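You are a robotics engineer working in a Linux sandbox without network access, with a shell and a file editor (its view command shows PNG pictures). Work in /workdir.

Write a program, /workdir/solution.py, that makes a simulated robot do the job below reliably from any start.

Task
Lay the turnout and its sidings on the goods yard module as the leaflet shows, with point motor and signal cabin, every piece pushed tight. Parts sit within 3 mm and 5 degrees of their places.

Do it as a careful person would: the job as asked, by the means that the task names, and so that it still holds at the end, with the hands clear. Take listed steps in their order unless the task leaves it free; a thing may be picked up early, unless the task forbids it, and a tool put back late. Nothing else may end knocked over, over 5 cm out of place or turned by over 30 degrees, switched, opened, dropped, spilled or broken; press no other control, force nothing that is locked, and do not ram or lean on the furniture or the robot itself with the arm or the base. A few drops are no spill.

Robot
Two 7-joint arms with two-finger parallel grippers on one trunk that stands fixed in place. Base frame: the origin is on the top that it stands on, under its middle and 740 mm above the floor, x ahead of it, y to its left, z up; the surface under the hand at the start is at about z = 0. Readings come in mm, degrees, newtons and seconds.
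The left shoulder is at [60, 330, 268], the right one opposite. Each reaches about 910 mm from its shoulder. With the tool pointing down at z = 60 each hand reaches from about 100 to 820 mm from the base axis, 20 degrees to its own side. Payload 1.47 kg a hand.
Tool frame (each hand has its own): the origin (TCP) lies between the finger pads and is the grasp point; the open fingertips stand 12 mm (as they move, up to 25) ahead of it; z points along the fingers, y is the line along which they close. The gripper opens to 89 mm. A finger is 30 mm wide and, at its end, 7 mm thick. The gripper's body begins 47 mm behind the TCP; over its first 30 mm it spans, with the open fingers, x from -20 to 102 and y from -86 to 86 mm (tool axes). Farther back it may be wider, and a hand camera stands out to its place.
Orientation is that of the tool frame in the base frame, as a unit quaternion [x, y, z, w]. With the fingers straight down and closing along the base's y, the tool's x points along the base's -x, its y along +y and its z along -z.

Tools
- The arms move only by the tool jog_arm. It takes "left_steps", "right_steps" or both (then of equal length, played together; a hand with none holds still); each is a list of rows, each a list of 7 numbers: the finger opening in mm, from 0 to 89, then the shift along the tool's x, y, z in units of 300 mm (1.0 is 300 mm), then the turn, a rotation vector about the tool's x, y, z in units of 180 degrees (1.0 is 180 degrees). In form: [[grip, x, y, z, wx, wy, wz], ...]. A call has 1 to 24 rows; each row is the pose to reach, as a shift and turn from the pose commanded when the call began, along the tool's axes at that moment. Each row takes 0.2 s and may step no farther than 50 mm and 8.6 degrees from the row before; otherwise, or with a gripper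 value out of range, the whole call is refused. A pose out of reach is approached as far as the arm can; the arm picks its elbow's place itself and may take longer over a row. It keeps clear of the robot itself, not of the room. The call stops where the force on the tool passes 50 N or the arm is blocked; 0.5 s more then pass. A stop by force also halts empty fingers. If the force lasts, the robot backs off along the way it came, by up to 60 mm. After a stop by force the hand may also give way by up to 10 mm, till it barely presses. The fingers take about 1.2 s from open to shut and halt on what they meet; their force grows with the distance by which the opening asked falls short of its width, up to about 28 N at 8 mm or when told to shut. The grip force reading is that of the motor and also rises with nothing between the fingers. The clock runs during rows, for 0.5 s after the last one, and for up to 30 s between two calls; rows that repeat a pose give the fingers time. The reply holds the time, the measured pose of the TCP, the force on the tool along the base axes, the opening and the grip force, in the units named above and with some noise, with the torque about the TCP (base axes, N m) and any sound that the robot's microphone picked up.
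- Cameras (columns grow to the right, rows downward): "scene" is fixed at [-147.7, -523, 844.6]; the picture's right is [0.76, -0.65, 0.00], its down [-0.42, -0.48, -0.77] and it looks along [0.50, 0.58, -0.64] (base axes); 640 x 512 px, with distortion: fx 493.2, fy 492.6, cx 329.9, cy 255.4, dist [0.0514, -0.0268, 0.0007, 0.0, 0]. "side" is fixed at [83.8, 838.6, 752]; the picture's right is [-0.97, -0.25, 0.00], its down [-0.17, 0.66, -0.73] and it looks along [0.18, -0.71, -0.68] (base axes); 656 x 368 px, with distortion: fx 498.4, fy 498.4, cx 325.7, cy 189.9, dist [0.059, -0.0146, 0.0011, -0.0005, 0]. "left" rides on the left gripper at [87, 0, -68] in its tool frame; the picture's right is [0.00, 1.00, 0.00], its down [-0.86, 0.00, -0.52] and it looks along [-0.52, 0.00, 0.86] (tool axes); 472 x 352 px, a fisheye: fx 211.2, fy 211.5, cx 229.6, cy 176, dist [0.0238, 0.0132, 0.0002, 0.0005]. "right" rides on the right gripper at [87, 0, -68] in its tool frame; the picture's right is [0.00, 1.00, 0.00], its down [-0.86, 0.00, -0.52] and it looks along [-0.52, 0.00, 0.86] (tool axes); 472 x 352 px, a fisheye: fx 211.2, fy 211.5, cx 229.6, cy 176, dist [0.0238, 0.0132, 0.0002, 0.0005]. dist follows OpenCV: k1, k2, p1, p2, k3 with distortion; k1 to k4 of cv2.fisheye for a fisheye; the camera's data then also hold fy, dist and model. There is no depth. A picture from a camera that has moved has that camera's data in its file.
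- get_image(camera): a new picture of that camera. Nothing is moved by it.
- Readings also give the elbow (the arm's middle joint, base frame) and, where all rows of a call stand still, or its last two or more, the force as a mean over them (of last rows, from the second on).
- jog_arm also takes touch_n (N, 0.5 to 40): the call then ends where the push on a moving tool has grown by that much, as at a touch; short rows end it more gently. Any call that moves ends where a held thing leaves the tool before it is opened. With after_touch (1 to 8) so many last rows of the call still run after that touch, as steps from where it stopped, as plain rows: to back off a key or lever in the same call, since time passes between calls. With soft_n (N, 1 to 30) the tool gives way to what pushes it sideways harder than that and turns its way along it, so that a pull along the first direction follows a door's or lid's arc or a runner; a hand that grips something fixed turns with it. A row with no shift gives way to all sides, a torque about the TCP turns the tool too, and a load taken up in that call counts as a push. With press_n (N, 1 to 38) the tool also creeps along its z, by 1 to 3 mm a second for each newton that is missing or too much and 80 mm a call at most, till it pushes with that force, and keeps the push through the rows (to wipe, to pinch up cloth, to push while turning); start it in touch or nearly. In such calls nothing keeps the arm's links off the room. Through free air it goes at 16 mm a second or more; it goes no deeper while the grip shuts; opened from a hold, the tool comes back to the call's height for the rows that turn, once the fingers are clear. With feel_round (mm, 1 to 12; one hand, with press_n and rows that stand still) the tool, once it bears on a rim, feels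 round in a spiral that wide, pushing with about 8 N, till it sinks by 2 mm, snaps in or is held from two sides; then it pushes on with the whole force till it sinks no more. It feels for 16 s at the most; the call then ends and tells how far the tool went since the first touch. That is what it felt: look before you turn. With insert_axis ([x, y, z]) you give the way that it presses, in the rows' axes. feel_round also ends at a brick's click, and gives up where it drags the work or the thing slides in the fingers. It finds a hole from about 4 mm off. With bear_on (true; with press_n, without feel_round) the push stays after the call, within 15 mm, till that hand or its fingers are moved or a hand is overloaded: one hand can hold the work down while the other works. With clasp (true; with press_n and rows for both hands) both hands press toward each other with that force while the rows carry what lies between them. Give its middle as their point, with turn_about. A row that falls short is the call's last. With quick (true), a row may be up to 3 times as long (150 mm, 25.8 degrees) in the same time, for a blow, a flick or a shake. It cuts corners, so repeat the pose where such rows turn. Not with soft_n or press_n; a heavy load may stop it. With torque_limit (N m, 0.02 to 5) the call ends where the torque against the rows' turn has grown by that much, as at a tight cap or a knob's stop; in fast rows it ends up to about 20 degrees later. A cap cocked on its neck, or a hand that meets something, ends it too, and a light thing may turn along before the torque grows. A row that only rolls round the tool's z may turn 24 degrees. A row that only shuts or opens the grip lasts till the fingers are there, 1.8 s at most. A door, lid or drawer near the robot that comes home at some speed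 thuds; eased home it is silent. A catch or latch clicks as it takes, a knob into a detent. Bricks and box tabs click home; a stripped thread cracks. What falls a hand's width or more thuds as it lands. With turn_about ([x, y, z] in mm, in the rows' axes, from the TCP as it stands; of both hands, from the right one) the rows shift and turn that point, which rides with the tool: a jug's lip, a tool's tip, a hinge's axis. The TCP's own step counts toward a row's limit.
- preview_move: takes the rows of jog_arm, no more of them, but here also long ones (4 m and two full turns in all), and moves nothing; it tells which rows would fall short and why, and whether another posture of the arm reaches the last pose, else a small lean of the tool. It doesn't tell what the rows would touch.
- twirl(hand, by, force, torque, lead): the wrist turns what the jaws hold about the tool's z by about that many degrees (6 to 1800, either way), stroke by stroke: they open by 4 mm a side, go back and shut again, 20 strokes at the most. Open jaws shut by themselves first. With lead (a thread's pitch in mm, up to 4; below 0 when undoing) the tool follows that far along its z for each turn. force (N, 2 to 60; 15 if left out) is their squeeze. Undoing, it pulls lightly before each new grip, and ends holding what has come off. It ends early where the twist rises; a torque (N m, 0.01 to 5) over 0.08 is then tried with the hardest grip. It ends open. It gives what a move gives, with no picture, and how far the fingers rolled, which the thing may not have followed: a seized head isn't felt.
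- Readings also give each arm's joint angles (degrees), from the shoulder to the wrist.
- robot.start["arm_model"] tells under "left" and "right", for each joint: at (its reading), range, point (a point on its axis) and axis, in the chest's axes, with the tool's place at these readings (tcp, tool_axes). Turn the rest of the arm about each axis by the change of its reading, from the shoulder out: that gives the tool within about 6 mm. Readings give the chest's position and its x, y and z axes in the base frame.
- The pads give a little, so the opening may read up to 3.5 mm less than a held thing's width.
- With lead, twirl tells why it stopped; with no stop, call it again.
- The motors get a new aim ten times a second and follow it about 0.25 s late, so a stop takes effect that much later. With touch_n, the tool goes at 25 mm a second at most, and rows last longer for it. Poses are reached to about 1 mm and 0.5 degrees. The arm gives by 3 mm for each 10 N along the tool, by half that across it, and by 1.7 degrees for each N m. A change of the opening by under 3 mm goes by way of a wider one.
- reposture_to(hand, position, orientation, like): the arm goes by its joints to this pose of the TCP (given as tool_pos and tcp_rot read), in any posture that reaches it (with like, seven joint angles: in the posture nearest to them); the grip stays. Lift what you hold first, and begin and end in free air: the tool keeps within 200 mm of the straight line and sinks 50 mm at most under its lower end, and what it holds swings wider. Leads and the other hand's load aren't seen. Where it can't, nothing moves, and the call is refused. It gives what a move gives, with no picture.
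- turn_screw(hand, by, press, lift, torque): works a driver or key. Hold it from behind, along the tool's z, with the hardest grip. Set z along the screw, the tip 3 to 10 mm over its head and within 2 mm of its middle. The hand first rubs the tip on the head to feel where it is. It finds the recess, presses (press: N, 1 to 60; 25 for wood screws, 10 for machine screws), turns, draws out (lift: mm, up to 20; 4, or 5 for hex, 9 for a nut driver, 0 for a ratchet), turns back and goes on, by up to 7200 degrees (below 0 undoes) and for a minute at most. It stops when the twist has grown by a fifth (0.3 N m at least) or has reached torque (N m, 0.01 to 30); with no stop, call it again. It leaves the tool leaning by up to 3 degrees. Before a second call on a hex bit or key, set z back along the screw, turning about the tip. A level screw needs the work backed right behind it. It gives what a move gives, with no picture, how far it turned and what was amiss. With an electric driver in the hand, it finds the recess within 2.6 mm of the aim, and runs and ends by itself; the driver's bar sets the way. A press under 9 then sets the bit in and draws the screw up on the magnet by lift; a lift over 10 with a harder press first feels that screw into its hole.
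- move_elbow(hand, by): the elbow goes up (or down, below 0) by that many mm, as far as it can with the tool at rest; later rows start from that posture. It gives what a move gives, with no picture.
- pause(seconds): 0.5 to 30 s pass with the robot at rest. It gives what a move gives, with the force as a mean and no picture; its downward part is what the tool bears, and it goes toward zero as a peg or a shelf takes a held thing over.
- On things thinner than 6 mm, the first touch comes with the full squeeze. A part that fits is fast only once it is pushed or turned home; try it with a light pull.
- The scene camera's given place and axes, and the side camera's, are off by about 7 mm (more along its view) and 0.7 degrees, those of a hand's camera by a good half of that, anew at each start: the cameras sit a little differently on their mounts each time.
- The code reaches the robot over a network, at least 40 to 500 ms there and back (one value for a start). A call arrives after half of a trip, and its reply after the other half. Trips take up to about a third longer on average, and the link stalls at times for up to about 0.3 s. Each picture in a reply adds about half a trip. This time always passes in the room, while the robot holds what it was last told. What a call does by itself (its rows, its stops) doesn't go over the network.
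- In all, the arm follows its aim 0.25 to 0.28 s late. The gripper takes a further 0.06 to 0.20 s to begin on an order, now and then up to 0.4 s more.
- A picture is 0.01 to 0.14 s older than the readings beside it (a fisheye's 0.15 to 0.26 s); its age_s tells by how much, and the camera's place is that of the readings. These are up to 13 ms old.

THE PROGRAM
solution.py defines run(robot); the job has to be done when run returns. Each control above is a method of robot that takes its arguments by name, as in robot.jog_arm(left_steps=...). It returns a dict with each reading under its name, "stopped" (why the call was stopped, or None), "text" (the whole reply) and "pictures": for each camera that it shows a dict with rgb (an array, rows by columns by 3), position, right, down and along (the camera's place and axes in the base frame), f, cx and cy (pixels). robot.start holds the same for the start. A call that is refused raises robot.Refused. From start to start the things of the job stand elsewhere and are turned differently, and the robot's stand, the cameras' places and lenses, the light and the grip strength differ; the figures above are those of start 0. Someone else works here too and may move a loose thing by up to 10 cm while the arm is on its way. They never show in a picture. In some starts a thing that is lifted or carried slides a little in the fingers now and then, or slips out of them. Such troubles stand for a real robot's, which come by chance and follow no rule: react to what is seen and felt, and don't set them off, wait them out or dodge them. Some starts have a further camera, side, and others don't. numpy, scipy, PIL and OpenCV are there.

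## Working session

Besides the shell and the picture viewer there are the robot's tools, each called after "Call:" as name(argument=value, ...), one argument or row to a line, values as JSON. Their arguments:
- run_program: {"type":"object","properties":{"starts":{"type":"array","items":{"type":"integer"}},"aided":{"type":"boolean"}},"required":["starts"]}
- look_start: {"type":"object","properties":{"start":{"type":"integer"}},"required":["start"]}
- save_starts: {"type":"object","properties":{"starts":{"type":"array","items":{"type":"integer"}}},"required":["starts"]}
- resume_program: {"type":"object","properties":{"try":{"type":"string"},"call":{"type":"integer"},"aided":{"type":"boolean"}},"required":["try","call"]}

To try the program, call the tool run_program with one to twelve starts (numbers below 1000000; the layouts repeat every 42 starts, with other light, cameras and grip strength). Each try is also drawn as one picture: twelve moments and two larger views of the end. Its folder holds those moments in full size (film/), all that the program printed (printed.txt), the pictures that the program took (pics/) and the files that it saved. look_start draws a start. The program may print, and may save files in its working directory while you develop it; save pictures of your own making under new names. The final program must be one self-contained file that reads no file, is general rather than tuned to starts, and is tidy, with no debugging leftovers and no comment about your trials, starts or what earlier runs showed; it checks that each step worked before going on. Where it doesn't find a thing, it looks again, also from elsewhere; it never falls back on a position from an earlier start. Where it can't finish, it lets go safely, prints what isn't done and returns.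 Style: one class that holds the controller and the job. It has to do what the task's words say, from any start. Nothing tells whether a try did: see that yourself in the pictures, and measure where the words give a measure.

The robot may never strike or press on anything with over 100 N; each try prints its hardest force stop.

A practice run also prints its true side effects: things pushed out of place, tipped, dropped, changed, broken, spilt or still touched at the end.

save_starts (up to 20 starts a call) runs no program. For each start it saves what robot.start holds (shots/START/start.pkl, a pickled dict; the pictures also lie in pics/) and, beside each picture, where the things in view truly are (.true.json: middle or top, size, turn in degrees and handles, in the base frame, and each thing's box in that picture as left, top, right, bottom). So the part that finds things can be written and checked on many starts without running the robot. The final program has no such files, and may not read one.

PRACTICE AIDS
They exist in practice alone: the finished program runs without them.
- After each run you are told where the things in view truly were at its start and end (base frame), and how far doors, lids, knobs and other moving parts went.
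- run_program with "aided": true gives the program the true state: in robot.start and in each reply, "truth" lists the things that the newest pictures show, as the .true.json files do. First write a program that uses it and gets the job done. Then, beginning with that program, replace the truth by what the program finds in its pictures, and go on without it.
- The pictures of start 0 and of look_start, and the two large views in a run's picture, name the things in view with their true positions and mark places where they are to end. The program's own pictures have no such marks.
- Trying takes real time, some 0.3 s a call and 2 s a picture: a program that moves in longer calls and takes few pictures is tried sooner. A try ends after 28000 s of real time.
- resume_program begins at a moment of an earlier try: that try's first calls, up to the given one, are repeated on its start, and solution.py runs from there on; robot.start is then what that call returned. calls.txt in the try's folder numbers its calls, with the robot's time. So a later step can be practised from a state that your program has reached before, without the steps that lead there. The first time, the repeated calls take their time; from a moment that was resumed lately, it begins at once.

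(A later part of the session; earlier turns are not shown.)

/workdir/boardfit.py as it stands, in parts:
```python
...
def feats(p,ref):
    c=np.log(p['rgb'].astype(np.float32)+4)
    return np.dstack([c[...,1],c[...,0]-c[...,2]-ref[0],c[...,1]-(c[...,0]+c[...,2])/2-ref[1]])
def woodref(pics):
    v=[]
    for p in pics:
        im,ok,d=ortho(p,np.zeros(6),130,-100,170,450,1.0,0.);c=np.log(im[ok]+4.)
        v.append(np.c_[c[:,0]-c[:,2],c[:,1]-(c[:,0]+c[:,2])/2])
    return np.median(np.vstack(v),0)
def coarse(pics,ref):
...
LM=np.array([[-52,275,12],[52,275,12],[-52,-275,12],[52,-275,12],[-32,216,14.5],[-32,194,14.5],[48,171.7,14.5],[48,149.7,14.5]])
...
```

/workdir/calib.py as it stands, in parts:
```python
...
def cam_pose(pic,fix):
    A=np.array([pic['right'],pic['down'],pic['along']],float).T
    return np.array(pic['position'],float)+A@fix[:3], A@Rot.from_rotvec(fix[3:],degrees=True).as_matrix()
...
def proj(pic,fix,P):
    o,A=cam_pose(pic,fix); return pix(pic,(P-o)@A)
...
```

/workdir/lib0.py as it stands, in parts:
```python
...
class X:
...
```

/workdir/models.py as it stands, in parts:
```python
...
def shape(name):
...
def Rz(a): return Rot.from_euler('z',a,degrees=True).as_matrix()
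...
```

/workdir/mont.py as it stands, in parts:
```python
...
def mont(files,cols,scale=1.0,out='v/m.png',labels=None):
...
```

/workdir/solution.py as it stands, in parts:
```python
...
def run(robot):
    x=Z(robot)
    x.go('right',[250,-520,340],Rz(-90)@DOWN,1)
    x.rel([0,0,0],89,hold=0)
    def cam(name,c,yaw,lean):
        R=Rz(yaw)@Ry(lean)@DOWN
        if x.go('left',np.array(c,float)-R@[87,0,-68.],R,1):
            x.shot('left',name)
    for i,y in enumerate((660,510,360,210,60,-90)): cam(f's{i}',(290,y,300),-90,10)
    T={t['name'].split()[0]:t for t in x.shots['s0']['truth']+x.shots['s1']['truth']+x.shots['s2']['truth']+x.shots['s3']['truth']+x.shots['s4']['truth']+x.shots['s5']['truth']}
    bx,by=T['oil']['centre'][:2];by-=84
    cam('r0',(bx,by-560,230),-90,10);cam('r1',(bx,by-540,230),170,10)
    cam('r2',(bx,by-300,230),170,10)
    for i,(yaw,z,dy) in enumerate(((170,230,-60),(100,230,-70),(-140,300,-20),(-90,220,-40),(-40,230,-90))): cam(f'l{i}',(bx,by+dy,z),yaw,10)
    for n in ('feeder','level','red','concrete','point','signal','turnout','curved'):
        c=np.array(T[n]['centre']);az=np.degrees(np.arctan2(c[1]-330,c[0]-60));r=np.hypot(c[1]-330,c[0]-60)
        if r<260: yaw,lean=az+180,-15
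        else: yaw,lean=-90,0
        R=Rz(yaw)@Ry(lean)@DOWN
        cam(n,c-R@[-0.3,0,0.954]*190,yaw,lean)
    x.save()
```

View /workdir/v/m.png

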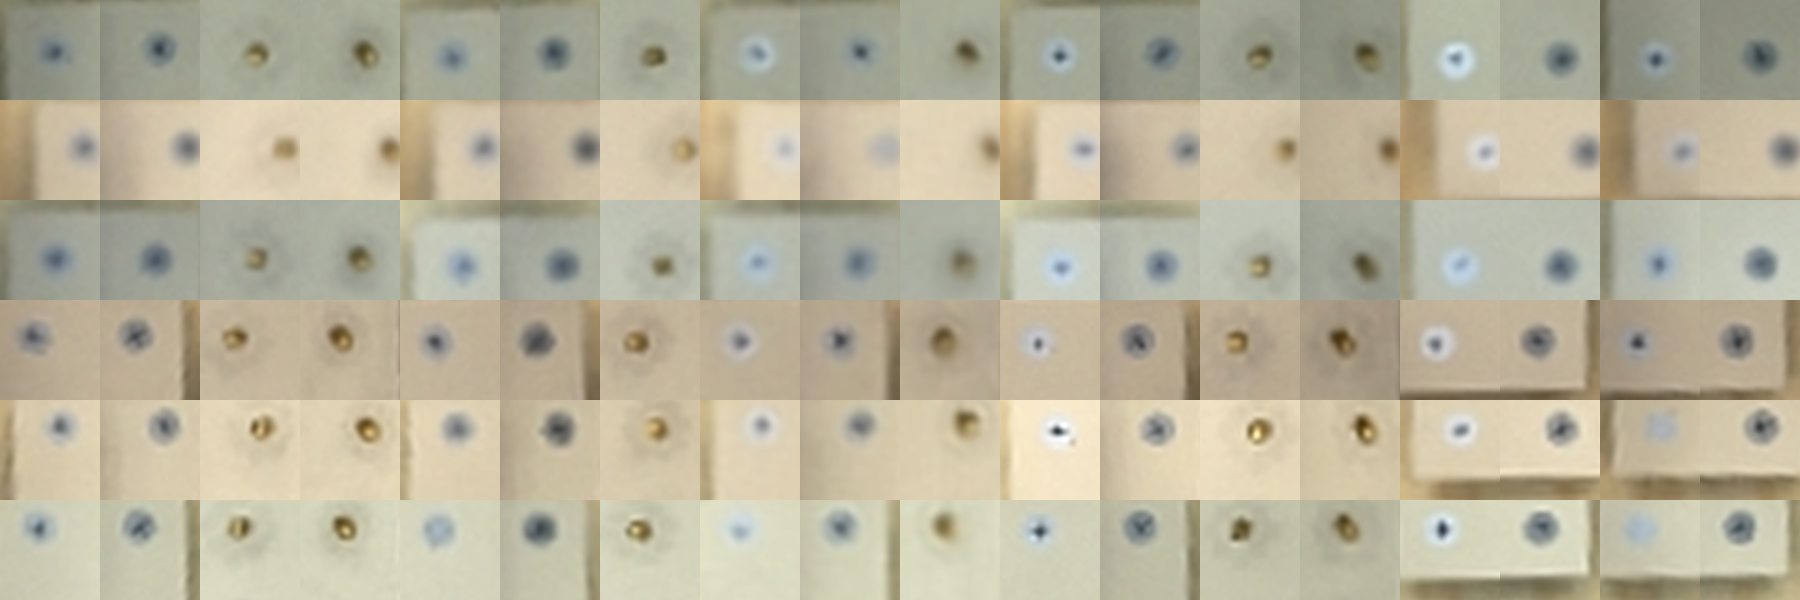

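```bash
cd /workdir; cat > ba.py <<'EOF'
from boardfit import *
def spot(p,fix,P,sign,reach):
    o,A=cam_pose(p,fix);d=P-o;u,v=proj(p,fix,P)
    if -d[2]<.72*np.linalg.norm(d) or not(12<v<200 and np.hypot(u-236,v-176)<195): return None
    t=np.arange(-reach-8,reach+8.1,.5);U,V=np.meshgrid(t,t,indexing='ij')
    q=proj(p,fix,P+np.dstack([U,V,0*U])).astype(np.float32)
    c=sign*cv2.remap(p['f1'],q[...,0],q[...,1],cv2.INTER_CUBIC)
    sm=cv2.GaussianBlur(c,(0,0),2);r=np.hypot(*np.mgrid[-14:15,-14:15]);ring=((r>11)&(r<14)).astype(np.float32)
    e=(sm-cv2.dilate(sm,ring.astype(np.uint8)))*(np.hypot(U,V)<=reach)
    i,j=np.unravel_index(e.argmax(),e.shape)
    if e[i,j]<.03: return None
    rr=np.hypot(U-U[i,j],V-V[i,j]);h=sm-np.median(sm[(rr>5.5)&(rr<7)])
    w=np.clip(h-.25*h[i,j],0,.4*h[i,j])*(rr<5.5)
    return proj(p,fix,P+[(w*U).sum()/w.sum(),(w*V).sum()/w.sum(),0])
def fit(pics,b,LM=LM):
    x=np.r_[np.zeros(6),b[1:4]]
    for reach in (11,5,3):
        W=LM@Rz(x[8]).T+[x[6],x[7],0]
        obs=[(p,i,q) for p in pics for i in range(8) if (q:=spot(p,x[:6],W[i],-1 if i<4 else 1,reach)) is not None]
        def res(x):
            W=LM@Rz(x[8]).T+[x[6],x[7],0]
            return np.r_[np.concatenate([proj(p,x[:6],W[i])-q for p,i,q in obs]),x[:3]/20,x[3:6]/2]
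        s=least_squares(res,x,loss='soft_l1',f_scale=.3);x=s.x
    return x,obs,s
if __name__=='__main__':
    F=pickle.load(open('fix.pkl','rb'));A={};X={}
    for s in (0,2,5,10,16,22):
        S=pickle.load(open(f'runs/014_start{s}/shots.pkl','rb'));sv=[S[f's{i}'] for i in range(6)]
        ref=woodref(sv);b=coarse(sv,ref)
        for p in S.values(): p['f1']=feats(p,ref)[...,1].copy()
        x,obs,r=fit([p for k,p in S.items() if len(k)==2],b);A[s]=obs;X[s]=x
        sd=np.sqrt(np.diag(np.linalg.inv(r.jac.T@r.jac)))*np.std(r.fun)
        print(s,len(obs),x.round(2),'wood',F[s].round(2),'rms',r.fun.std().round(2),np.abs(r.fun).max().round(2));print('   sd',sd.round(2))
    pickle.dump(X,open('fix2.pkl','wb'))
    def res(v):
        L=LM+v[:24].reshape(8,3);out=[v[:24]/3]
        for n,s in enumerate(A):
            x=v[24+9*n:33+9*n];W=L@Rz(x[8]).T+[x[6],x[7],0]
            out+=[proj(p,x[:6],W[i])-q for p,i,q in A[s]]
        return np.concatenate(out)
    r=least_squares(res,np.r_[np.zeros(24),np.concatenate(list(X.values()))],loss='soft_l1',f_scale=.3)
    print((LM+r.x[:24].reshape(8,3)).round(2),r.fun.std());print(r.x[24:].reshape(-1,9).round(2))
EOF
time python ba.py
```

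```text
0 50 [-1.6400e+00  3.6400e+00 -3.8800e+00  2.2000e-01  1.2000e-01  2.7000e-01
  4.4005e+02  1.6704e+02  2.0000e-02] wood [-0.75  2.92 -5.48 -0.15 -0.02  0.14] rms 0.57 1.61
   sd [0.84 1.29 0.74 0.33 0.18 0.14 0.25 0.17 0.06]
2 48 [ 5.7000e+00  1.1700e+00 -4.6100e+00  8.0000e-02  3.0000e-02 -2.0000e-01
  3.9126e+02  1.1811e+02 -2.0000e-02] wood [ 6.37  1.75 -5.73  0.1  -0.09 -0.32] rms 0.26 0.65
   sd [0.35 0.38 0.22 0.09 0.07 0.06 0.09 0.06 0.02]
5 44 [ 1.6300e+00  2.0000e+00  1.7300e+00  2.0000e-02  1.8000e-01 -9.0000e-02
  4.4036e+02  4.6713e+02 -0.0000e+00] wood [ 1.25  2.22  1.58 -0.02  0.25 -0.18] rms 0.41 1.0
   sd [0.59 0.76 0.49 0.19 0.14 0.09 0.13 0.15 0.03]
10 48 [-5.7000e-01 -9.9000e-01  2.9600e+00  1.8000e-01 -2.2000e-01 -6.0000e-02
  3.8966e+02  1.1781e+02 -0.0000e+00] wood [-0.57 -1.79  2.45 -0.07 -0.22 -0.13] rms 0.38 0.78
   sd [0.57 0.57 0.38 0.15 0.13 0.09 0.14 0.1  0.03]
16 45 [ 2.2500e+00 -1.1200e+00 -8.1200e+00 -1.2000e-01 -2.8000e-01 -2.4000e-01
  4.4027e+02  4.6650e+02 -3.0000e-02] wood [ 3.05 -0.39 -8.48  0.04 -0.41 -0.37] rms 0.44 2.05
   sd [0.58 0.83 0.43 0.21 0.13 0.08 0.14 0.12 0.03]
22 51 [-3.9700e+00 -1.4800e+00 -2.7000e+00  1.7000e-01  1.0000e-01 -1.0000e-01
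  3.9024e+02  1.1825e+02  1.0000e-02] wood [-3.66 -2.11 -3.17 -0.    0.04 -0.26] rms 0.34 1.17
   sd [0.39 0.49 0.28 0.12 0.09 0.06 0.12 0.08 0.03]
[[ -52.28  275.01   12.44]
 [  51.75  275.15   12.22]
 [ -52.15 -275.19   11.93]
 [  51.95 -275.04   12.34]
 [ -32.25  216.08   14.24]
 [ -32.25  194.08   14.31]
 [  48.77  171.68   14.31]
 [  48.8   149.64   14.25]] 0.33079219693954126
[[-2.0400e+00  3.4800e+00 -4.5100e+00  1.3000e-01  1.9000e-01  2.9000e-01
   4.3998e+02  1.6694e+02  1.0000e-02]
 [ 5.6500e+00  8.0000e-01 -5.2600e+00 -6.0000e-02  6.0000e-02 -2.5000e-01
   3.9124e+02  1.1804e+02 -3.0000e-02]
 [ 1.8200e+00  1.7000e+00  1.0000e+00 -1.0000e-01  1.7000e-01 -1.9000e-01
   4.4036e+02  4.6714e+02  0.0000e+00]
 [-6.9000e-01 -1.2000e+00  2.2100e+00  8.0000e-02 -1.9000e-01 -8.0000e-02
   3.8957e+02  1.1777e+02 -1.0000e-02]
 [ 2.0800e+00 -1.6000e+00 -8.7200e+00 -2.8000e-01 -2.2000e-01 -2.7000e-01
   4.4025e+02  4.6642e+02 -2.0000e-02]
 [-4.3200e+00 -1.6300e+00 -3.2800e+00  9.0000e-02  2.0000e-01 -1.5000e-01
   3.9021e+02  1.1822e+02  1.0000e-02]]
real	0m27.194s
user	0m27.555s
sys	0m0.496s
```

```bash
cd /workdir; python - <<'EOF'
from ba import *
np.set_printoptions(suppress=True,linewidth=200)
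LM[6:,0]=49;LM[4:,2]=14.3
for s in (0,2,16):
    S=pickle.load(open(f'runs/014_start{s}/shots.pkl','rb'));sv=[S[f's{i}'] for i in range(6)]
    ref=woodref(sv);b=coarse(sv,ref)
    for k,p in S.items(): p['f1']=feats(p,ref)[...,1].copy();p['k']=k
    x,obs,r=fit([p for k,p in S.items() if len(k)==2],b,LM);e=r.fun[:-6].reshape(-1,2);print(s,x.round(2),e.std().round(2))
    for k,p in S.items():
        idx=[n for n,o in enumerate(obs) if o[0] is p]
        if not idx: continue
        R=Rot.from_quat(p['left_tcp_rot']).as_matrix();o,A=cam_pose(p,np.zeros(6))
        print(k,(R.T@(o-p['left_tool_pos'])).round(1),'mean',e[idx].mean(0).round(2),'sd',e[idx].std(0).round(2),len(idx))
print(p['position'],p['right'],p['f'],p['cx'],p['cy'])
EOF
```

```text
0 [ -2.     3.27  -4.45   0.09   0.19   0.27 439.8  166.97   0.04] 0.49
s1 [ 86.4  -0.9 -68.4] mean [ 1.09 -0.79] sd [0.11 0.13] 4
s2 [ 86.5  -0.5 -68.4] mean [ 0.3  -0.09] sd [0.11 0.06] 6
s3 [ 86.4  -0.4 -68.7] mean [-0.66  1.17] sd [0. 0.] 1
s5 [ 86.1  -0.5 -68.1] mean [-0.74 -0.56] sd [0.13 0.  ] 2
r0 [ 86.2  -0.5 -68.6] mean [ 0.48 -0.58] sd [0.22 0.1 ] 2
r1 [ 86.1   0.6 -68.4] mean [-0.21 -0.05] sd [0.24 0.15] 2
r2 [ 86.1   0.6 -68.5] mean [-0.32 -0.25] sd [0.09 0.03] 3
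l0 [ 86.1   0.9 -68.5] mean [0.69 0.11] sd [0.25 0.31] 6
l1 [ 87.2   1.  -67.9] mean [-0.37  0.21] sd [0.2  0.21] 6
l2 [ 85.7   0.2 -68.6] mean [-0.02  0.77] sd [0.16 0.12] 6
l3 [ 86.3  -0.6 -68.8] mean [-0.16  0.19] sd [0.1 0.1] 6
l4 [ 86.6  -0.8 -68.8] mean [-0.17 -0.2 ] sd [0.23 0.25] 6
2 [  5.65   0.77  -5.1   -0.05   0.06  -0.26 391.06 118.08  -0.01] 0.15
s1 [ 87.9   0.5 -68.1] mean [ 0.11 -0.19] sd [0. 0.] 1
s2 [ 87.3   0.8 -68. ] mean [ 0.18 -0.15] sd [0.07 0.11] 6
s3 [ 87.5   0.6 -68.4] mean [-0.    0.07] sd [0.05 0.06] 4
s5 [ 87.4   0.6 -68.3] mean [-0.17  0.15] sd [0. 0.] 1
r0 [ 86.6   0.7 -68.2] mean [-0.09 -0.25] sd [0.08 0.02] 2
r1 [ 87.3  -0.5 -68.4] mean [-0.03 -0.11] sd [0.02 0.09] 2
r2 [ 86.9  -0.4 -68.6] mean [-0.03 -0.25] sd [0.03 0.  ] 2
l0 [ 87.5  -0.2 -68.5] mean [0.09 0.08] sd [0.11 0.07] 6
l1 [ 86.6  -0.4 -68.6] mean [-0.04  0.04] sd [0.07 0.06] 6
l2 [ 87.5   0.1 -68.3] mean [-0.11  0.12] sd [0.09 0.08] 6
l3 [ 87.5   0.5 -68.5] mean [0.07 0.03] sd [0.06 0.14] 6
l4 [ 86.5   1.  -68.7] mean [-0.17 -0.  ] sd [0.2  0.06] 6
16 [  2.11  -1.58  -8.56  -0.26  -0.22  -0.28 440.07 466.45  -0.  ] 0.4
s0 [ 86.2  -0.6 -68.7] mean [-0.81  0.15] sd [0.16 0.11] 5
s1 [ 86.    0.1 -68.6] mean [ 0.23 -1.83] sd [0. 0.] 1
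s3 [ 86.4  -0.4 -68.5] mean [ 0.05 -0.42] sd [0. 0.] 1
s4 [ 85.8  -0.4 -68.7] mean [ 0.27 -0.58] sd [0. 0.] 1
r0 [ 85.7  -0.7 -68.5] mean [-0.   -0.23] sd [0.02 0.03] 2
r1 [ 86.6   0.7 -68.8] mean [0.17 0.08] sd [0.03 0.02] 2
r2 [ 86.5   1.1 -68.6] mean [ 0.03 -0.19] sd [0.16 0.09] 3
l0 [ 86.4   1.  -68.7] mean [0.16 0.31] sd [0.07 0.11] 6
l1 [ 87.7   0.3 -68.7] mean [-0.57  0.11] sd [0.22 0.11] 6
l2 [ 85.8   0.2 -67.6] mean [0.22 0.14] sd [0.14 0.18] 6
l3 [ 86.2  -0.5 -68.5] mean [ 0.41 -0.27] sd [0.19 0.23] 6
l4 [ 86.4  -0.5 -68.4] mean [-0.29 -0.12] sd [0.21 0.14] 6
[412.9 374.8 169.4] [ 0.1276 -0.9918  0.0011] 211.2 229.6 176.0
```

```bash
cd /workdir; python - <<'EOF'
from calib import *
np.set_printoptions(suppress=True,linewidth=200)
a=np.radians(31);A0=np.array([[0,1,0],[-np.cos(a),0,-np.sin(a)],[-np.sin(a),0,np.cos(a)]]).T
for run in ['007_start1','012_start1','011_start1']+[f'014_start{s}' for s in (0,2,5,10,16,22)]:
    S=pickle.load(open(f'runs/{run}/shots.pkl','rb'));P=[p for p in S.values() if p['model']=='fisheye']
    R=np.array([Rot.from_quat(p['left_tcp_rot']).as_matrix() for p in P]);A=np.array([cam_pose(p,np.zeros(6))[1] for p in P])
    d=np.array([np.array(p['position'])-p['left_tool_pos'] for p in P]);w=Rot.from_matrix(A@A0.T@R.transpose(0,2,1)).as_rotvec(degrees=True)
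    K=np.concatenate([R,np.tile(np.eye(3),(len(P),1,1))],2).reshape(-1,6)
    x=np.linalg.lstsq(K,d.ravel(),rcond=None)[0];y=np.linalg.lstsq(K,w.ravel(),rcond=None)[0]
    print(run,x.round(2),(K@x-d.ravel()).std().round(2),'|',y.round(2),(K@y-w.ravel()).std().round(3))
EOF
```

```text
007_start1 [ 86.67   0.02 -68.05  -0.16  -0.69   0.25] 0.16 | [ 0.02 -0.13  0.   -0.03  0.03 -0.07] 0.05
012_start1 [ 86.5   -0.05 -67.74  -0.1   -0.52   0.59] 0.16 | [-0.01 -0.17  0.03 -0.05  0.05 -0.03] 0.043
011_start1 [ 86.48   0.09 -65.17  -0.26  -0.53   3.11] 0.2 | [ 0.02 -0.04 -0.6  -0.15  0.05 -0.66] 0.048
014_start0 [ 86.57   0.08 -67.55  -0.69  -0.51   0.92] 0.2 | [-0.02 -0.14  0.14  0.03 -0.05  0.15] 0.054
014_start2 [ 86.68   0.09 -67.57   0.58   0.45   0.81] 0.29 | [ 0.02 -0.15 -0.04  0.05 -0.08 -0.03] 0.099
014_start5 [ 86.49   0.08 -67.73   0.62  -0.13   0.65] 0.31 | [-0.02 -0.09  0.2  -0.14  0.07  0.24] 0.088
014_start10 [ 86.61  -0.08 -67.62  -0.42   0.38   0.7 ] 0.25 | [ 0.   -0.15 -0.   -0.06  0.02  0.01] 0.055
014_start16 [ 86.6    0.02 -67.45  -0.39  -0.71   0.99] 0.27 | [-0.01 -0.18 -0.03 -0.05 -0.1  -0.01] 0.059
014_start22 [ 86.56   0.1  -67.78   0.01   0.65   0.47] 0.23 | [ 0.01 -0.14 -0.03  0.04  0.03 -0.  ] 0.042
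```

```bash
mkdir -p /workdir/src; cd /workdir/src; cat > a_head.py <<'EOF'
"""Lays the goods yard module with the left arm: six track pieces, point motor, signal cabin.

Lengths are in mm, angles in degrees, poses are 4 x 4 matrices in the robot's base frame.
The board's frame has its origin under its middle, x towards its far edge and y towards its
fixed stub. Each part's own frame has these same axes once the part is in its place; a track
piece has its origin under the middle of the end that carries the pins.
"""
import itertools
from types import SimpleNamespace

import cv2
import numpy as np
from scipy.optimize import least_squares
from scipy.spatial.transform import Rotation

# The leaflet's steps in order, each with the part's place on the board.
PLACES = {
    'feeder': (16, 240.5),
    'turnout': (16, 176.5),
    'level crossing': (16, -61.5),
    'red buffer stop': (16, -117.5),
    'curve': (-11.1, -61.5),
    'concrete buffer stop': (-28, -201.5),
    'point motor': (49, 160.7),
    'signal cabin': (-32, 205.1),
}
TRACK_LENGTH = {'stub': 44, 'feeder': 64, 'turnout': 238, 'level crossing': 56,
                'red buffer stop': 46, 'curve': 140, 'concrete buffer stop': 46}
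BRANCH_SLOPE = 1 / 6
PIN_LENGTH = 7
BOARD = np.array([62, 285, 12])  # half width, half length, thickness
SCREWS = [(x, y, 12.2) for x in (-52, 52) for y in (-275, 275)]
PEGS = [(x, y + side, 14.3) for x, y in (PLACES['point motor'], PLACES['signal cabin'])
        for side in (-11, 11)]
VOXEL = 0.5

#COLOURS
MATERIALS = list(COLOURS)

# The height map covers this corner and so many cells of 1 mm.
MAP_CORNER, MAP_SIZE = np.array([-200, -500]), (950, 1500)
FINGERS_DOWN = np.diag([-1., 1., -1., 1.])


class Trouble(Exception):
    """A step did not go as planned."""


def pose_of(shift=(0, 0, 0), turn=(0, 0, 0)):
    """Pose, or stack of poses, from a shift and a rotation vector."""
    shift, turn = np.broadcast_arrays(np.asarray(shift, float), np.asarray(turn, float))
    pose = np.zeros(shift.shape[:-1] + (4, 4))
    rotation = Rotation.from_rotvec(np.radians(turn).reshape(-1, 3)).as_matrix()
    pose[..., :3, :3] = rotation.reshape(shift.shape + (3,))
    pose[..., :3, 3], pose[..., 3, 3] = shift, 1
    return pose


def turn_of(pose):
    return Rotation.from_matrix(pose[..., :3, :3]).as_rotvec(degrees=True)


def yawed(angle):
    return pose_of(turn=np.multiply.outer(angle, (0, 0, 1)))


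def raised(pose, height):
    return pose_of((0, 0, height)) @ pose


def apply(pose, points):
    return points @ np.swapaxes(pose[..., :3, :3], -1, -2) + pose[..., None, :3, 3]


def length(vectors):
    return np.linalg.norm(vectors, axis=-1)


def grid(*axes):
    return np.stack(np.meshgrid(*axes, indexing='ij'), -1)


def disc(radius):
    return cv2.getStructuringElement(cv2.MORPH_ELLIPSE, (2 * radius + 1,) * 2)


EOF
cat > b_models.py <<'EOF'
    # ---------------------------------------------------------------- models of the parts

    @staticmethod
    def track_middle(name, run):
        """Sideways offset of the turnout's branch, or of the curve, so far from the pins."""
        if name == 'turnout':
            return -np.interp(run, [0, 30, 64, 104, 144, 238], [0, 0.6, 2.8, 6.2, 12, 27.2])
        if name == 'curve':
            return -BRANCH_SLOPE * (run - np.maximum(run - 66, 0) ** 2 / 148)
        return 0 * run

    def carve(self, name):
        """The part as a block of voxels that hold their material, and that block's corner."""
        size = TRACK_LENGTH.get(name, 22)
        corner = np.array([-41, -size - 2, -1])
        axes = [np.arange(low + VOXEL / 2, high, VOXEL) for low, high in zip(corner, (16, 24, 47))]
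        x, y, z = np.meshgrid(*axes, indexing='ij', sparse=True)
        voxels = np.zeros([len(axis) for axis in axes], np.uint8)

        def paint(material, where):
            voxels[np.broadcast_to(where, voxels.shape)] = MATERIALS.index(material)

        def span(value, low, high):
            return (value > low) & (value < high)

        if name == 'point motor':
            paint('black', (abs(x) < 7) & (abs(y) < 21) & span(z, 0, 14))
            paint('copper', (np.hypot(x, z - 14) < 4) & span(abs(y), 4.5, 17.5))
            paint('rod', span(x, -20, 0) & (abs(y) < 0.5) & span(z, 15, 16))
            paint('steel', (abs(x) < 7) & (abs(y) < 2) & span(z, 14, 17))
        elif name == 'signal cabin':
            walls = (abs(x) < 12) & (abs(y) < 20)
            panes = (x < -11) & (abs(y) < 18.5) & (abs(abs(y) % 6.3 - 3.15) < 2.4)
            panes = panes | (abs(y) > 19) & (span(x, -10, -5) | span(x, -3.5, 1.5))
            door = (x < -11) & span(y, 8, 14)
            paint('brick', walls & span(z, 0, 18))
            paint('cream', walls & span(z, 19, 36))
            paint('window', walls & (span(z, 18, 19) | panes & span(z, 26, 34.5)
                                     | door & span(z, 0, 13)))
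            eaves = np.minimum(14 - abs(x), 22 - abs(y))
            paint('roof', (eaves > 0) & span(z, 36, 37 + eaves * 8 / 14))
        else:
            near = self.track_middle(name, -y)
            far = near if name == 'curve' else 0 * y
            run = -y - BRANCH_SLOPE * x if name == 'curve' else -y
            body = (run > 0) & (-y < size)
            across = np.minimum(abs(x - near), abs(x - far))
            rails = (abs(abs(x - near) - 5) < 0.5) | (abs(abs(x - far) - 5) < 0.5)
            paint('block', body & span(x, near - 11, far + 11) & span(z, 0, 14.5))
            paint('track', body & (z > 14) & ((across < 8.5) & (z < 15.5) | rails & (z < 17)))
            if name != 'stub':
                radius = np.minimum(1.8, run + PIN_LENGTH + 1.2)
                paint('brass', span(run, -PIN_LENGTH, 0) & (np.hypot(across - 6.5, z - 7) < radius))
            if name == 'feeder':
                paint('green', span(x, 7, 11) & span(run, 25, 39) & span(z, 14.5, 19.5))
            elif name == 'level crossing':
                paint('deck', (abs(x) < 10.5) & span(run, 15, 41) & span(z, 14.5, 17))
            elif name == 'red buffer stop':
                paint('red', (abs(x) < 9) & span(run, 26, 29.5) & span(z, 21, 26.5))
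            elif name == 'concrete buffer stop':
                paint('concrete', (abs(x) < 8.5) & span(run, 31, 44) & span(z, 14.5, 28))
                paint('yellow', (abs(x) < 9) & span(run, 28.5, 31) & span(z, 20.5, 25.5))
        return voxels, corner

    def model(self, name):
        """The part's surface as patches of three sizes; a row is place, area vector, material."""
        voxels, corner = self.carve(name)
        skins = {1: [], 2: [], 7: []}
        for axis, sign in itertools.product(range(3), (1, -1)):
            faces = np.argwhere((voxels > 0) & (np.roll(voxels, -sign, axis) == 0))
            normal = sign * np.eye(3)[axis]
            places, material = corner + (faces + 0.5 + normal / 2) * VOXEL, voxels[tuple(faces.T)]
            for cell, rows in skins.items():
                key = ((places - corner) // cell).astype(int) @ [1 << 24, 1 << 15, 1 << 6] + material
                _, first, patch, count = np.unique(key, True, True, True)
                middles = np.stack([np.bincount(patch, value) / count for value in places.T], 1)
                rows.append(np.c_[middles, np.outer(count * VOXEL ** 2, normal), material[first]])
        fine, medium, coarse = (np.vstack(rows) for rows in skins.values())
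        solid = corner + (np.argwhere(voxels) + 0.5) * VOXEL
        return SimpleNamespace(name=name, voxels=voxels, corner=corner, fine=fine, medium=medium,
                               coarse=coarse, middle=solid.mean(0), pose=None, seated=False)

EOF
cat > c_camera.py <<'EOF'
    # ---------------------------------------------------------------- the hand's camera

    def pixels(self, points):
        """Where points given in the camera's frame appear in its fisheye picture."""
        radius = np.hypot(points[..., 0], points[..., 1]) + 1e-6
        angle = np.arctan2(radius, points[..., 2])
        square, (k1, k2, k3, k4) = angle * angle, self.lens['dist']
        scale = angle * (1 + square * (k1 + square * (k2 + square * (k3 + square * k4)))) / radius
        return np.stack([points[..., 0] * scale * self.lens['f'] + self.lens['cx'],
                         points[..., 1] * scale * self.lens['fy'] + self.lens['cy']], -1)

    def project(self, view, points):
        camera = view.tool @ self.mount
        return self.pixels((points - camera[:3, 3]) @ camera[:3, :3])

    def eye(self, view):
        return (view.tool @ self.mount)[:3, 3]

    def sample(self, view, image, points):
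        """The image's values at a two-dimensional array of points in the room."""
        where = self.project(view, points).astype(np.float32)
        return cv2.remap(image, where, None, cv2.INTER_LINEAR)

    def make_view(self, rgb, tool, opening):
        """Splits a picture into brightness and two tints, and marks what the hand leaves open."""
        red, green, blue = np.log(rgb.astype(np.float32) + 8).transpose(2, 0, 1)
        colour = np.dstack([green, red - blue, green - (red + blue) / 2])
        rows, columns = np.indices(green.shape)
        lens = self.lens
        off_axis = np.hypot(columns - lens['cx'], rows - lens['cy']) / lens['f']
        clear = ((off_axis < 1) & (rows < lens['cy'] + 0.55 * lens['f'])).astype(np.uint8)
        for low, high in self.finger_boxes(opening):
            corners = apply(np.linalg.inv(self.mount), grid(*np.linspace(low, high, 4).T))
            outline = cv2.convexHull(self.pixels(corners).reshape(-1, 2).astype(np.int32))
            cv2.fillConvexPoly(clear, outline, 0)
        return SimpleNamespace(tool=tool, colour=colour, odds=None,
                               clear=cv2.erode(clear, disc(2)).astype(np.float32))

    def relative_colour(self, view):
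        """The picture with the table's tint and the local light level taken out."""
        colour = view.colour - np.float32([0, *self.table_tint])
        light, tint, green = cv2.resize(colour, None, fx=0.25, fy=0.25,
                                        interpolation=cv2.INTER_AREA).transpose(2, 0, 1)
        ground = (abs(tint + 0.08) < 0.17) & (abs(green + 0.02) < 0.06) & (view.clear[::4, ::4] > 0)
        level = overall = np.percentile(light[ground] if ground.any() else light, 65)
        for _ in range(3):
            weight = (ground & (light > level - 0.22)).astype(np.float32)
            level = ((cv2.GaussianBlur(weight * light, (0, 0), 6) + 0.01 * overall)
                     / (cv2.GaussianBlur(weight, (0, 0), 6) + 0.01))
        colour[..., 0] -= cv2.resize(level, colour.shape[1::-1])
        return colour

    def material_odds(self, view):
        """For each material and pixel, the log odds of that material against bare ground."""
        if view.odds is None:
            colour = self.relative_colour(view)
            fit = []
            for shades in COLOURS.values():
                fit.append(sum(share / np.prod(spread) / (
                    1 + (((colour - np.float32(mean)) / np.float32(spread)) ** 2).sum(-1) / 6) ** 4.5
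                    for share, mean, spread in shades))
            top = grid(np.linspace(-1, 1, 130), np.linspace(-1, 1, 600), [1]).reshape(-1, 3) * BOARD
            on_board = self.silhouette(view, apply(self.board, top))
            on_board = np.clip(cv2.blur(on_board, (5, 5)), 0.002, 0.998)
            ground = on_board * fit[1] + (1 - on_board) * fit[0]
            view.odds = np.clip(np.log((np.float32(fit) + 0.02) / (ground + 0.02)), -3, 3)
        return view.odds

    def silhouette(self, view, points):
        mask = np.zeros(view.clear.shape, np.float32)
        column, row = np.round(self.project(view, points)).astype(int).T
        inside = (row >= 0) & (row < mask.shape[0]) & (column >= 0) & (column < mask.shape[1])
        mask[row[inside], column[inside]] = 1
        return cv2.morphologyEx(mask, cv2.MORPH_CLOSE, np.ones((4, 4), np.uint8)[:3, :3], iterations=2)

    def find_spot(self, view, point, sign, reach):
        """Pixel of a brass peg (sign 1) or a bluish screw (sign -1) near a point, or None."""
        steps = np.arange(-reach - 8, reach + 8.1, 0.5)
        offsets = grid(steps, steps, [0])[:, :, 0]
        ray = point - self.eye(view)
        if -ray[2] < 0.72 * length(ray) or self.sample(view, view.clear, point + offsets).min() < 1:
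            return None
        tint = sign * self.sample(view, view.colour, point + offsets)[..., 1]
        tint = cv2.GaussianBlur(tint, (0, 0), 2)
        ring = disc(14) - np.pad(disc(11), 3)
        contrast = (tint - cv2.dilate(tint, ring)) * (length(offsets) <= reach)
        peak = np.unravel_index(contrast.argmax(), contrast.shape)
        if contrast[peak] < 0.03:
            return None
        distance = length(offsets - offsets[peak])
        tint -= np.median(tint[(distance > 5.5) & (distance < 7)])
        weight = np.clip(tint / tint[peak] - 0.25, 0, 0.4) * (distance < 5.5)
        return self.project(view, point + np.tensordot(weight, offsets) / weight.sum())

    def find_table_tint(self, views):
        patch = grid(np.arange(130, 300, 3), np.arange(-100, 350, 3), [0])[:, :, 0]
        self.table_tint = np.median(np.vstack([
            self.sample(view, view.colour, patch)[self.sample(view, view.clear, patch) == 1]
            for view in views]), 0)[1:]

    def find_board(self, views):
        """Rough pose of the board, from a rectangle of its colour seen from above."""
        plan = grid(np.arange(150, 650, 2), np.arange(-450, 950, 2), [BOARD[2]])[:, :, 0]
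        total = weights = 1e-3
        for view in views:
            tint = cv2.GaussianBlur(view.colour, (0, 0), 1)[..., 1:] - self.table_tint
            alike = np.exp(-(((tint - COLOURS['board'][0][1][1:]) / (0.07, 0.04)) ** 2).sum(-1))
            rays = plan - self.eye(view)
            weight = self.sample(view, view.clear, plan) * (rays[..., 2] / length(rays)) ** 6
            total, weights = total + weight * self.sample(view, alike, plan), weights + weight
        evidence = np.float32(total / weights - 0.5) * (weights > 0.02)
        around = grid(np.arange(-190, 191, 2), np.arange(-310, 311, 2), [0])[:, :, 0]
        fits = []
        for yaw in np.arange(-20, 20.1, 0.5):
            outside = (abs(around @ yawed(yaw)[:3, :3]) - BOARD)[..., :2].max(-1)
            kernel = np.float32(np.clip(-outside, -1, 1) * (outside < 10))
            match = cv2.filter2D(evidence, -1, kernel / abs(kernel).sum(),
                                 borderType=cv2.BORDER_CONSTANT)
            fits.append((2 * match.max(), *plan.reshape(-1, 3)[match.argmax(), :2], yaw))
        quality, x, y, yaw = max(fits)
        self.board = pose_of((x, y, 0), (0, 0, yaw))
        return quality > 0.5

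    def calibrate(self, views):
        """Fits the board's pose and the camera's mount together to the screws and pegs."""
        marks, board, mount = np.array(SCREWS + PEGS), self.board, self.mount

        def misses(change):
            self.mount = mount @ pose_of(change[:3], change[3:6])
            self.board = board @ pose_of((*change[6:8], 0), (0, 0, change[8]))
            places = apply(self.board, marks)
            errors = [self.project(view, places[mark]) - pixel for view, mark, pixel in sightings]
            return np.concatenate(errors + [change[:3] / 20, change[3:6] / 2, change[6:] / 100])

        change = np.zeros(9)
        for reach in (11, 5, 3):
            sightings = [(view, mark, self.find_spot(view, place, 1 if mark >= len(SCREWS) else -1, reach))
                         for view in views for mark, place in enumerate(apply(self.board, marks))]
            sightings = [sighting for sighting in sightings if sighting[2] is not None]
            change = least_squares(misses, change, loss='soft_l1', f_scale=0.3).x
            errors = misses(change)
        return len(sightings) >= 24 and np.median(abs(errors)) < 0.5

    @staticmethod
    def fingertip(opening):
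        """How far the fingertips stand ahead of the TCP; their links swing as they close."""
        return np.sqrt(55 ** 2 - (opening / 2 - 9) ** 2) - 29.7

    def finger_boxes(self, opening):
        """Pad, link and knuckle of both fingers as pairs of corners in the tool's frame."""
        tip, inner = self.fingertip(opening), opening / 2
        return [((-half, side * near, tip - top), (half, side * far, tip - bottom))
                for half, near, far, bottom, top in ((15, inner, inner + 7.5, 0, 38),
                                                     (16, inner + 2, inner + 22, 38, 53),
                                                     (18, inner + 4, inner + 40, 51, 75))
                for side in (1, -1)]

EOF
cd ..; cat > build.py <<'EOF'
import glob,sys,os
def source(extra=''):
    fs=sorted(glob.glob('/workdir/src/[a-y]_*.py'));t=open(fs[0]).read().replace('#COLOURS\n',open('/workdir/src/colours.txt').read())
    return t+open('/workdir/src/class.txt').read()+''.join(open(f).read() for f in fs[1:])+extra
def load():
    import types;m=types.ModuleType('yard');open('/workdir/yard.py','w').write(source());exec(compile(source(),'/workdir/yard.py','exec'),m.__dict__);return m
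if __name__=='__main__':
    open('/workdir/solution.py','w').write(source(''.join(open(f).read() for f in sys.argv[1:])))
EOF
cat > src/class.txt <<'EOF'
class YardBuilder:
    """Finds the board and the parts with the left hand's camera and fits the parts in order."""

EOF
python - <<'EOF'
mats=('table','board','block','track','brass','green','deck','red','yellow','concrete','black','copper','steel','rod','roof','cream','brick','window')
open('/workdir/src/colours.txt','w').write('COLOURS = '+repr({m:[(1,(0,-.18,-.04),(.1,.1,.1))] for m in mats})+'\n')
EOF
cat > off.py <<'EOF'
import build,pickle,numpy as np,cv2,time
from scipy.spatial.transform import Rotation as Rot
Y=build.load();globals().update({k:v for k,v in Y.__dict__.items() if not k.startswith('__')})
np.set_printoptions(suppress=True,linewidth=200)
TN=dict(zip(('feeder','turnout','level','red','curved','concrete','point','signal'),PLACES))
def toolpose(p): return pose_of(p['left_tool_pos'],Rot.from_quat(p['left_tcp_rot']).as_rotvec(degrees=True))
_models={}
def blank(p):
    import copy
    b=YardBuilder.__new__(YardBuilder);b.lens=p
    c=np.eye(4);c[:3]=np.array([p['right'],p['down'],p['along'],p['position']]).T
    b.mount=np.linalg.inv(toolpose(p))@c;b.mount=pose_of(b.mount[:3,3],turn_of(b.mount))
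    if not _models: _models.update({n:b.model(n) for n in [*PLACES,'stub']})
    b.parts={n:copy.copy(m) for n,m in _models.items()}
    return b
def views_of(b,S): return {k:b.make_view(p['rgb'],toolpose(p),p['left_opening']) for k,p in S.items() if p['model']=='fisheye'}
def truthpose(b,t):
    n=TN[t['name'].split()[0]];P=b.parts[n].fine[:,:3];c=(P.min(0)+P.max(0))/2
    T=pose_of([*t['centre'][:2],t['foot_top_z'][0]],(0,0,t['yaw']+(90 if n[:3] in('poi','sig') else 0)))
    return T@pose_of([-c[0],-c[1],0])
def truths(b,L): return {TN[t['name'].split()[0]]:truthpose(b,t) for t in L if t['name'].split()[0] in TN and 'cloth' not in t['name']}
def setup(s):
    S=pickle.load(open(f'runs/014_start{s}/shots.pkl','rb'));b=blank(S['s0']);V=views_of(b,S);sv=[V[f's{i}'] for i in range(6)]
    b.find_table_tint(sv);ok=b.find_board(sv);ok2=b.calibrate([v for k,v in V.items() if len(k)==2])
    T=truths(b,[t for p in S.values() for t in p['truth']])
    return b,S,V,T,(ok,ok2)
if __name__=='__main__':
    for s in (0,2,5,10,16,22):
        t=time.time();b,S,V,T,ok=setup(s);print(s,ok,b.board[:2,3].round(2),turn_of(b.board)[2].round(2),b.mount[:3,3].round(1),round(time.time()-t,1))
    ims=[]
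    for k in ('s3','red','l1'):
        im=S[k]['rgb'][...,::-1]*(0.5+0.5*V[k].clear[...,None]);im=np.ascontiguousarray(im.astype(np.uint8));im[V[k].clear==0,0]+=90;ims.append(im)
    S1=pickle.load(open('runs/013_start1/shots.pkl','rb'));b=blank(S1['end0']);V=views_of(b,S1)
    for k in ('point_closed','signal_closed','signal_above'):
        im=S1[k]['rgb'][...,::-1]*(1+0.*V[k].clear[...,None]);im=np.ascontiguousarray(im.astype(np.uint8));im[V[k].clear==0,0]+=60;ims.append(im)
    from mont import mont;mont(ims,3,1.2)
EOF
python off.py
```

```text
0 (np.True_, np.True_) [440.43 167.38] 0.09 [ 86.9  -2.1 -73.8] 4.4
2 (np.True_, np.True_) [390.04 117.38] -0.01 [ 88.5   5.9 -73.5] 3.1
5 (np.True_, np.True_) [439.89 467.57] 0.02 [ 84.8   1.7 -68. ] 3.0
10 (np.True_, np.True_) [389.91 117.65] 0.03 [ 87.1  -0.6 -65.4] 3.0
16 (np.True_, np.True_) [440.04 467.36] -0.01 [ 92.5   2.1 -75.4] 3.0
22 (np.True_, np.True_) [390.22 117.51] 0.06 [ 89.4  -3.8 -70.1] 3.0
```

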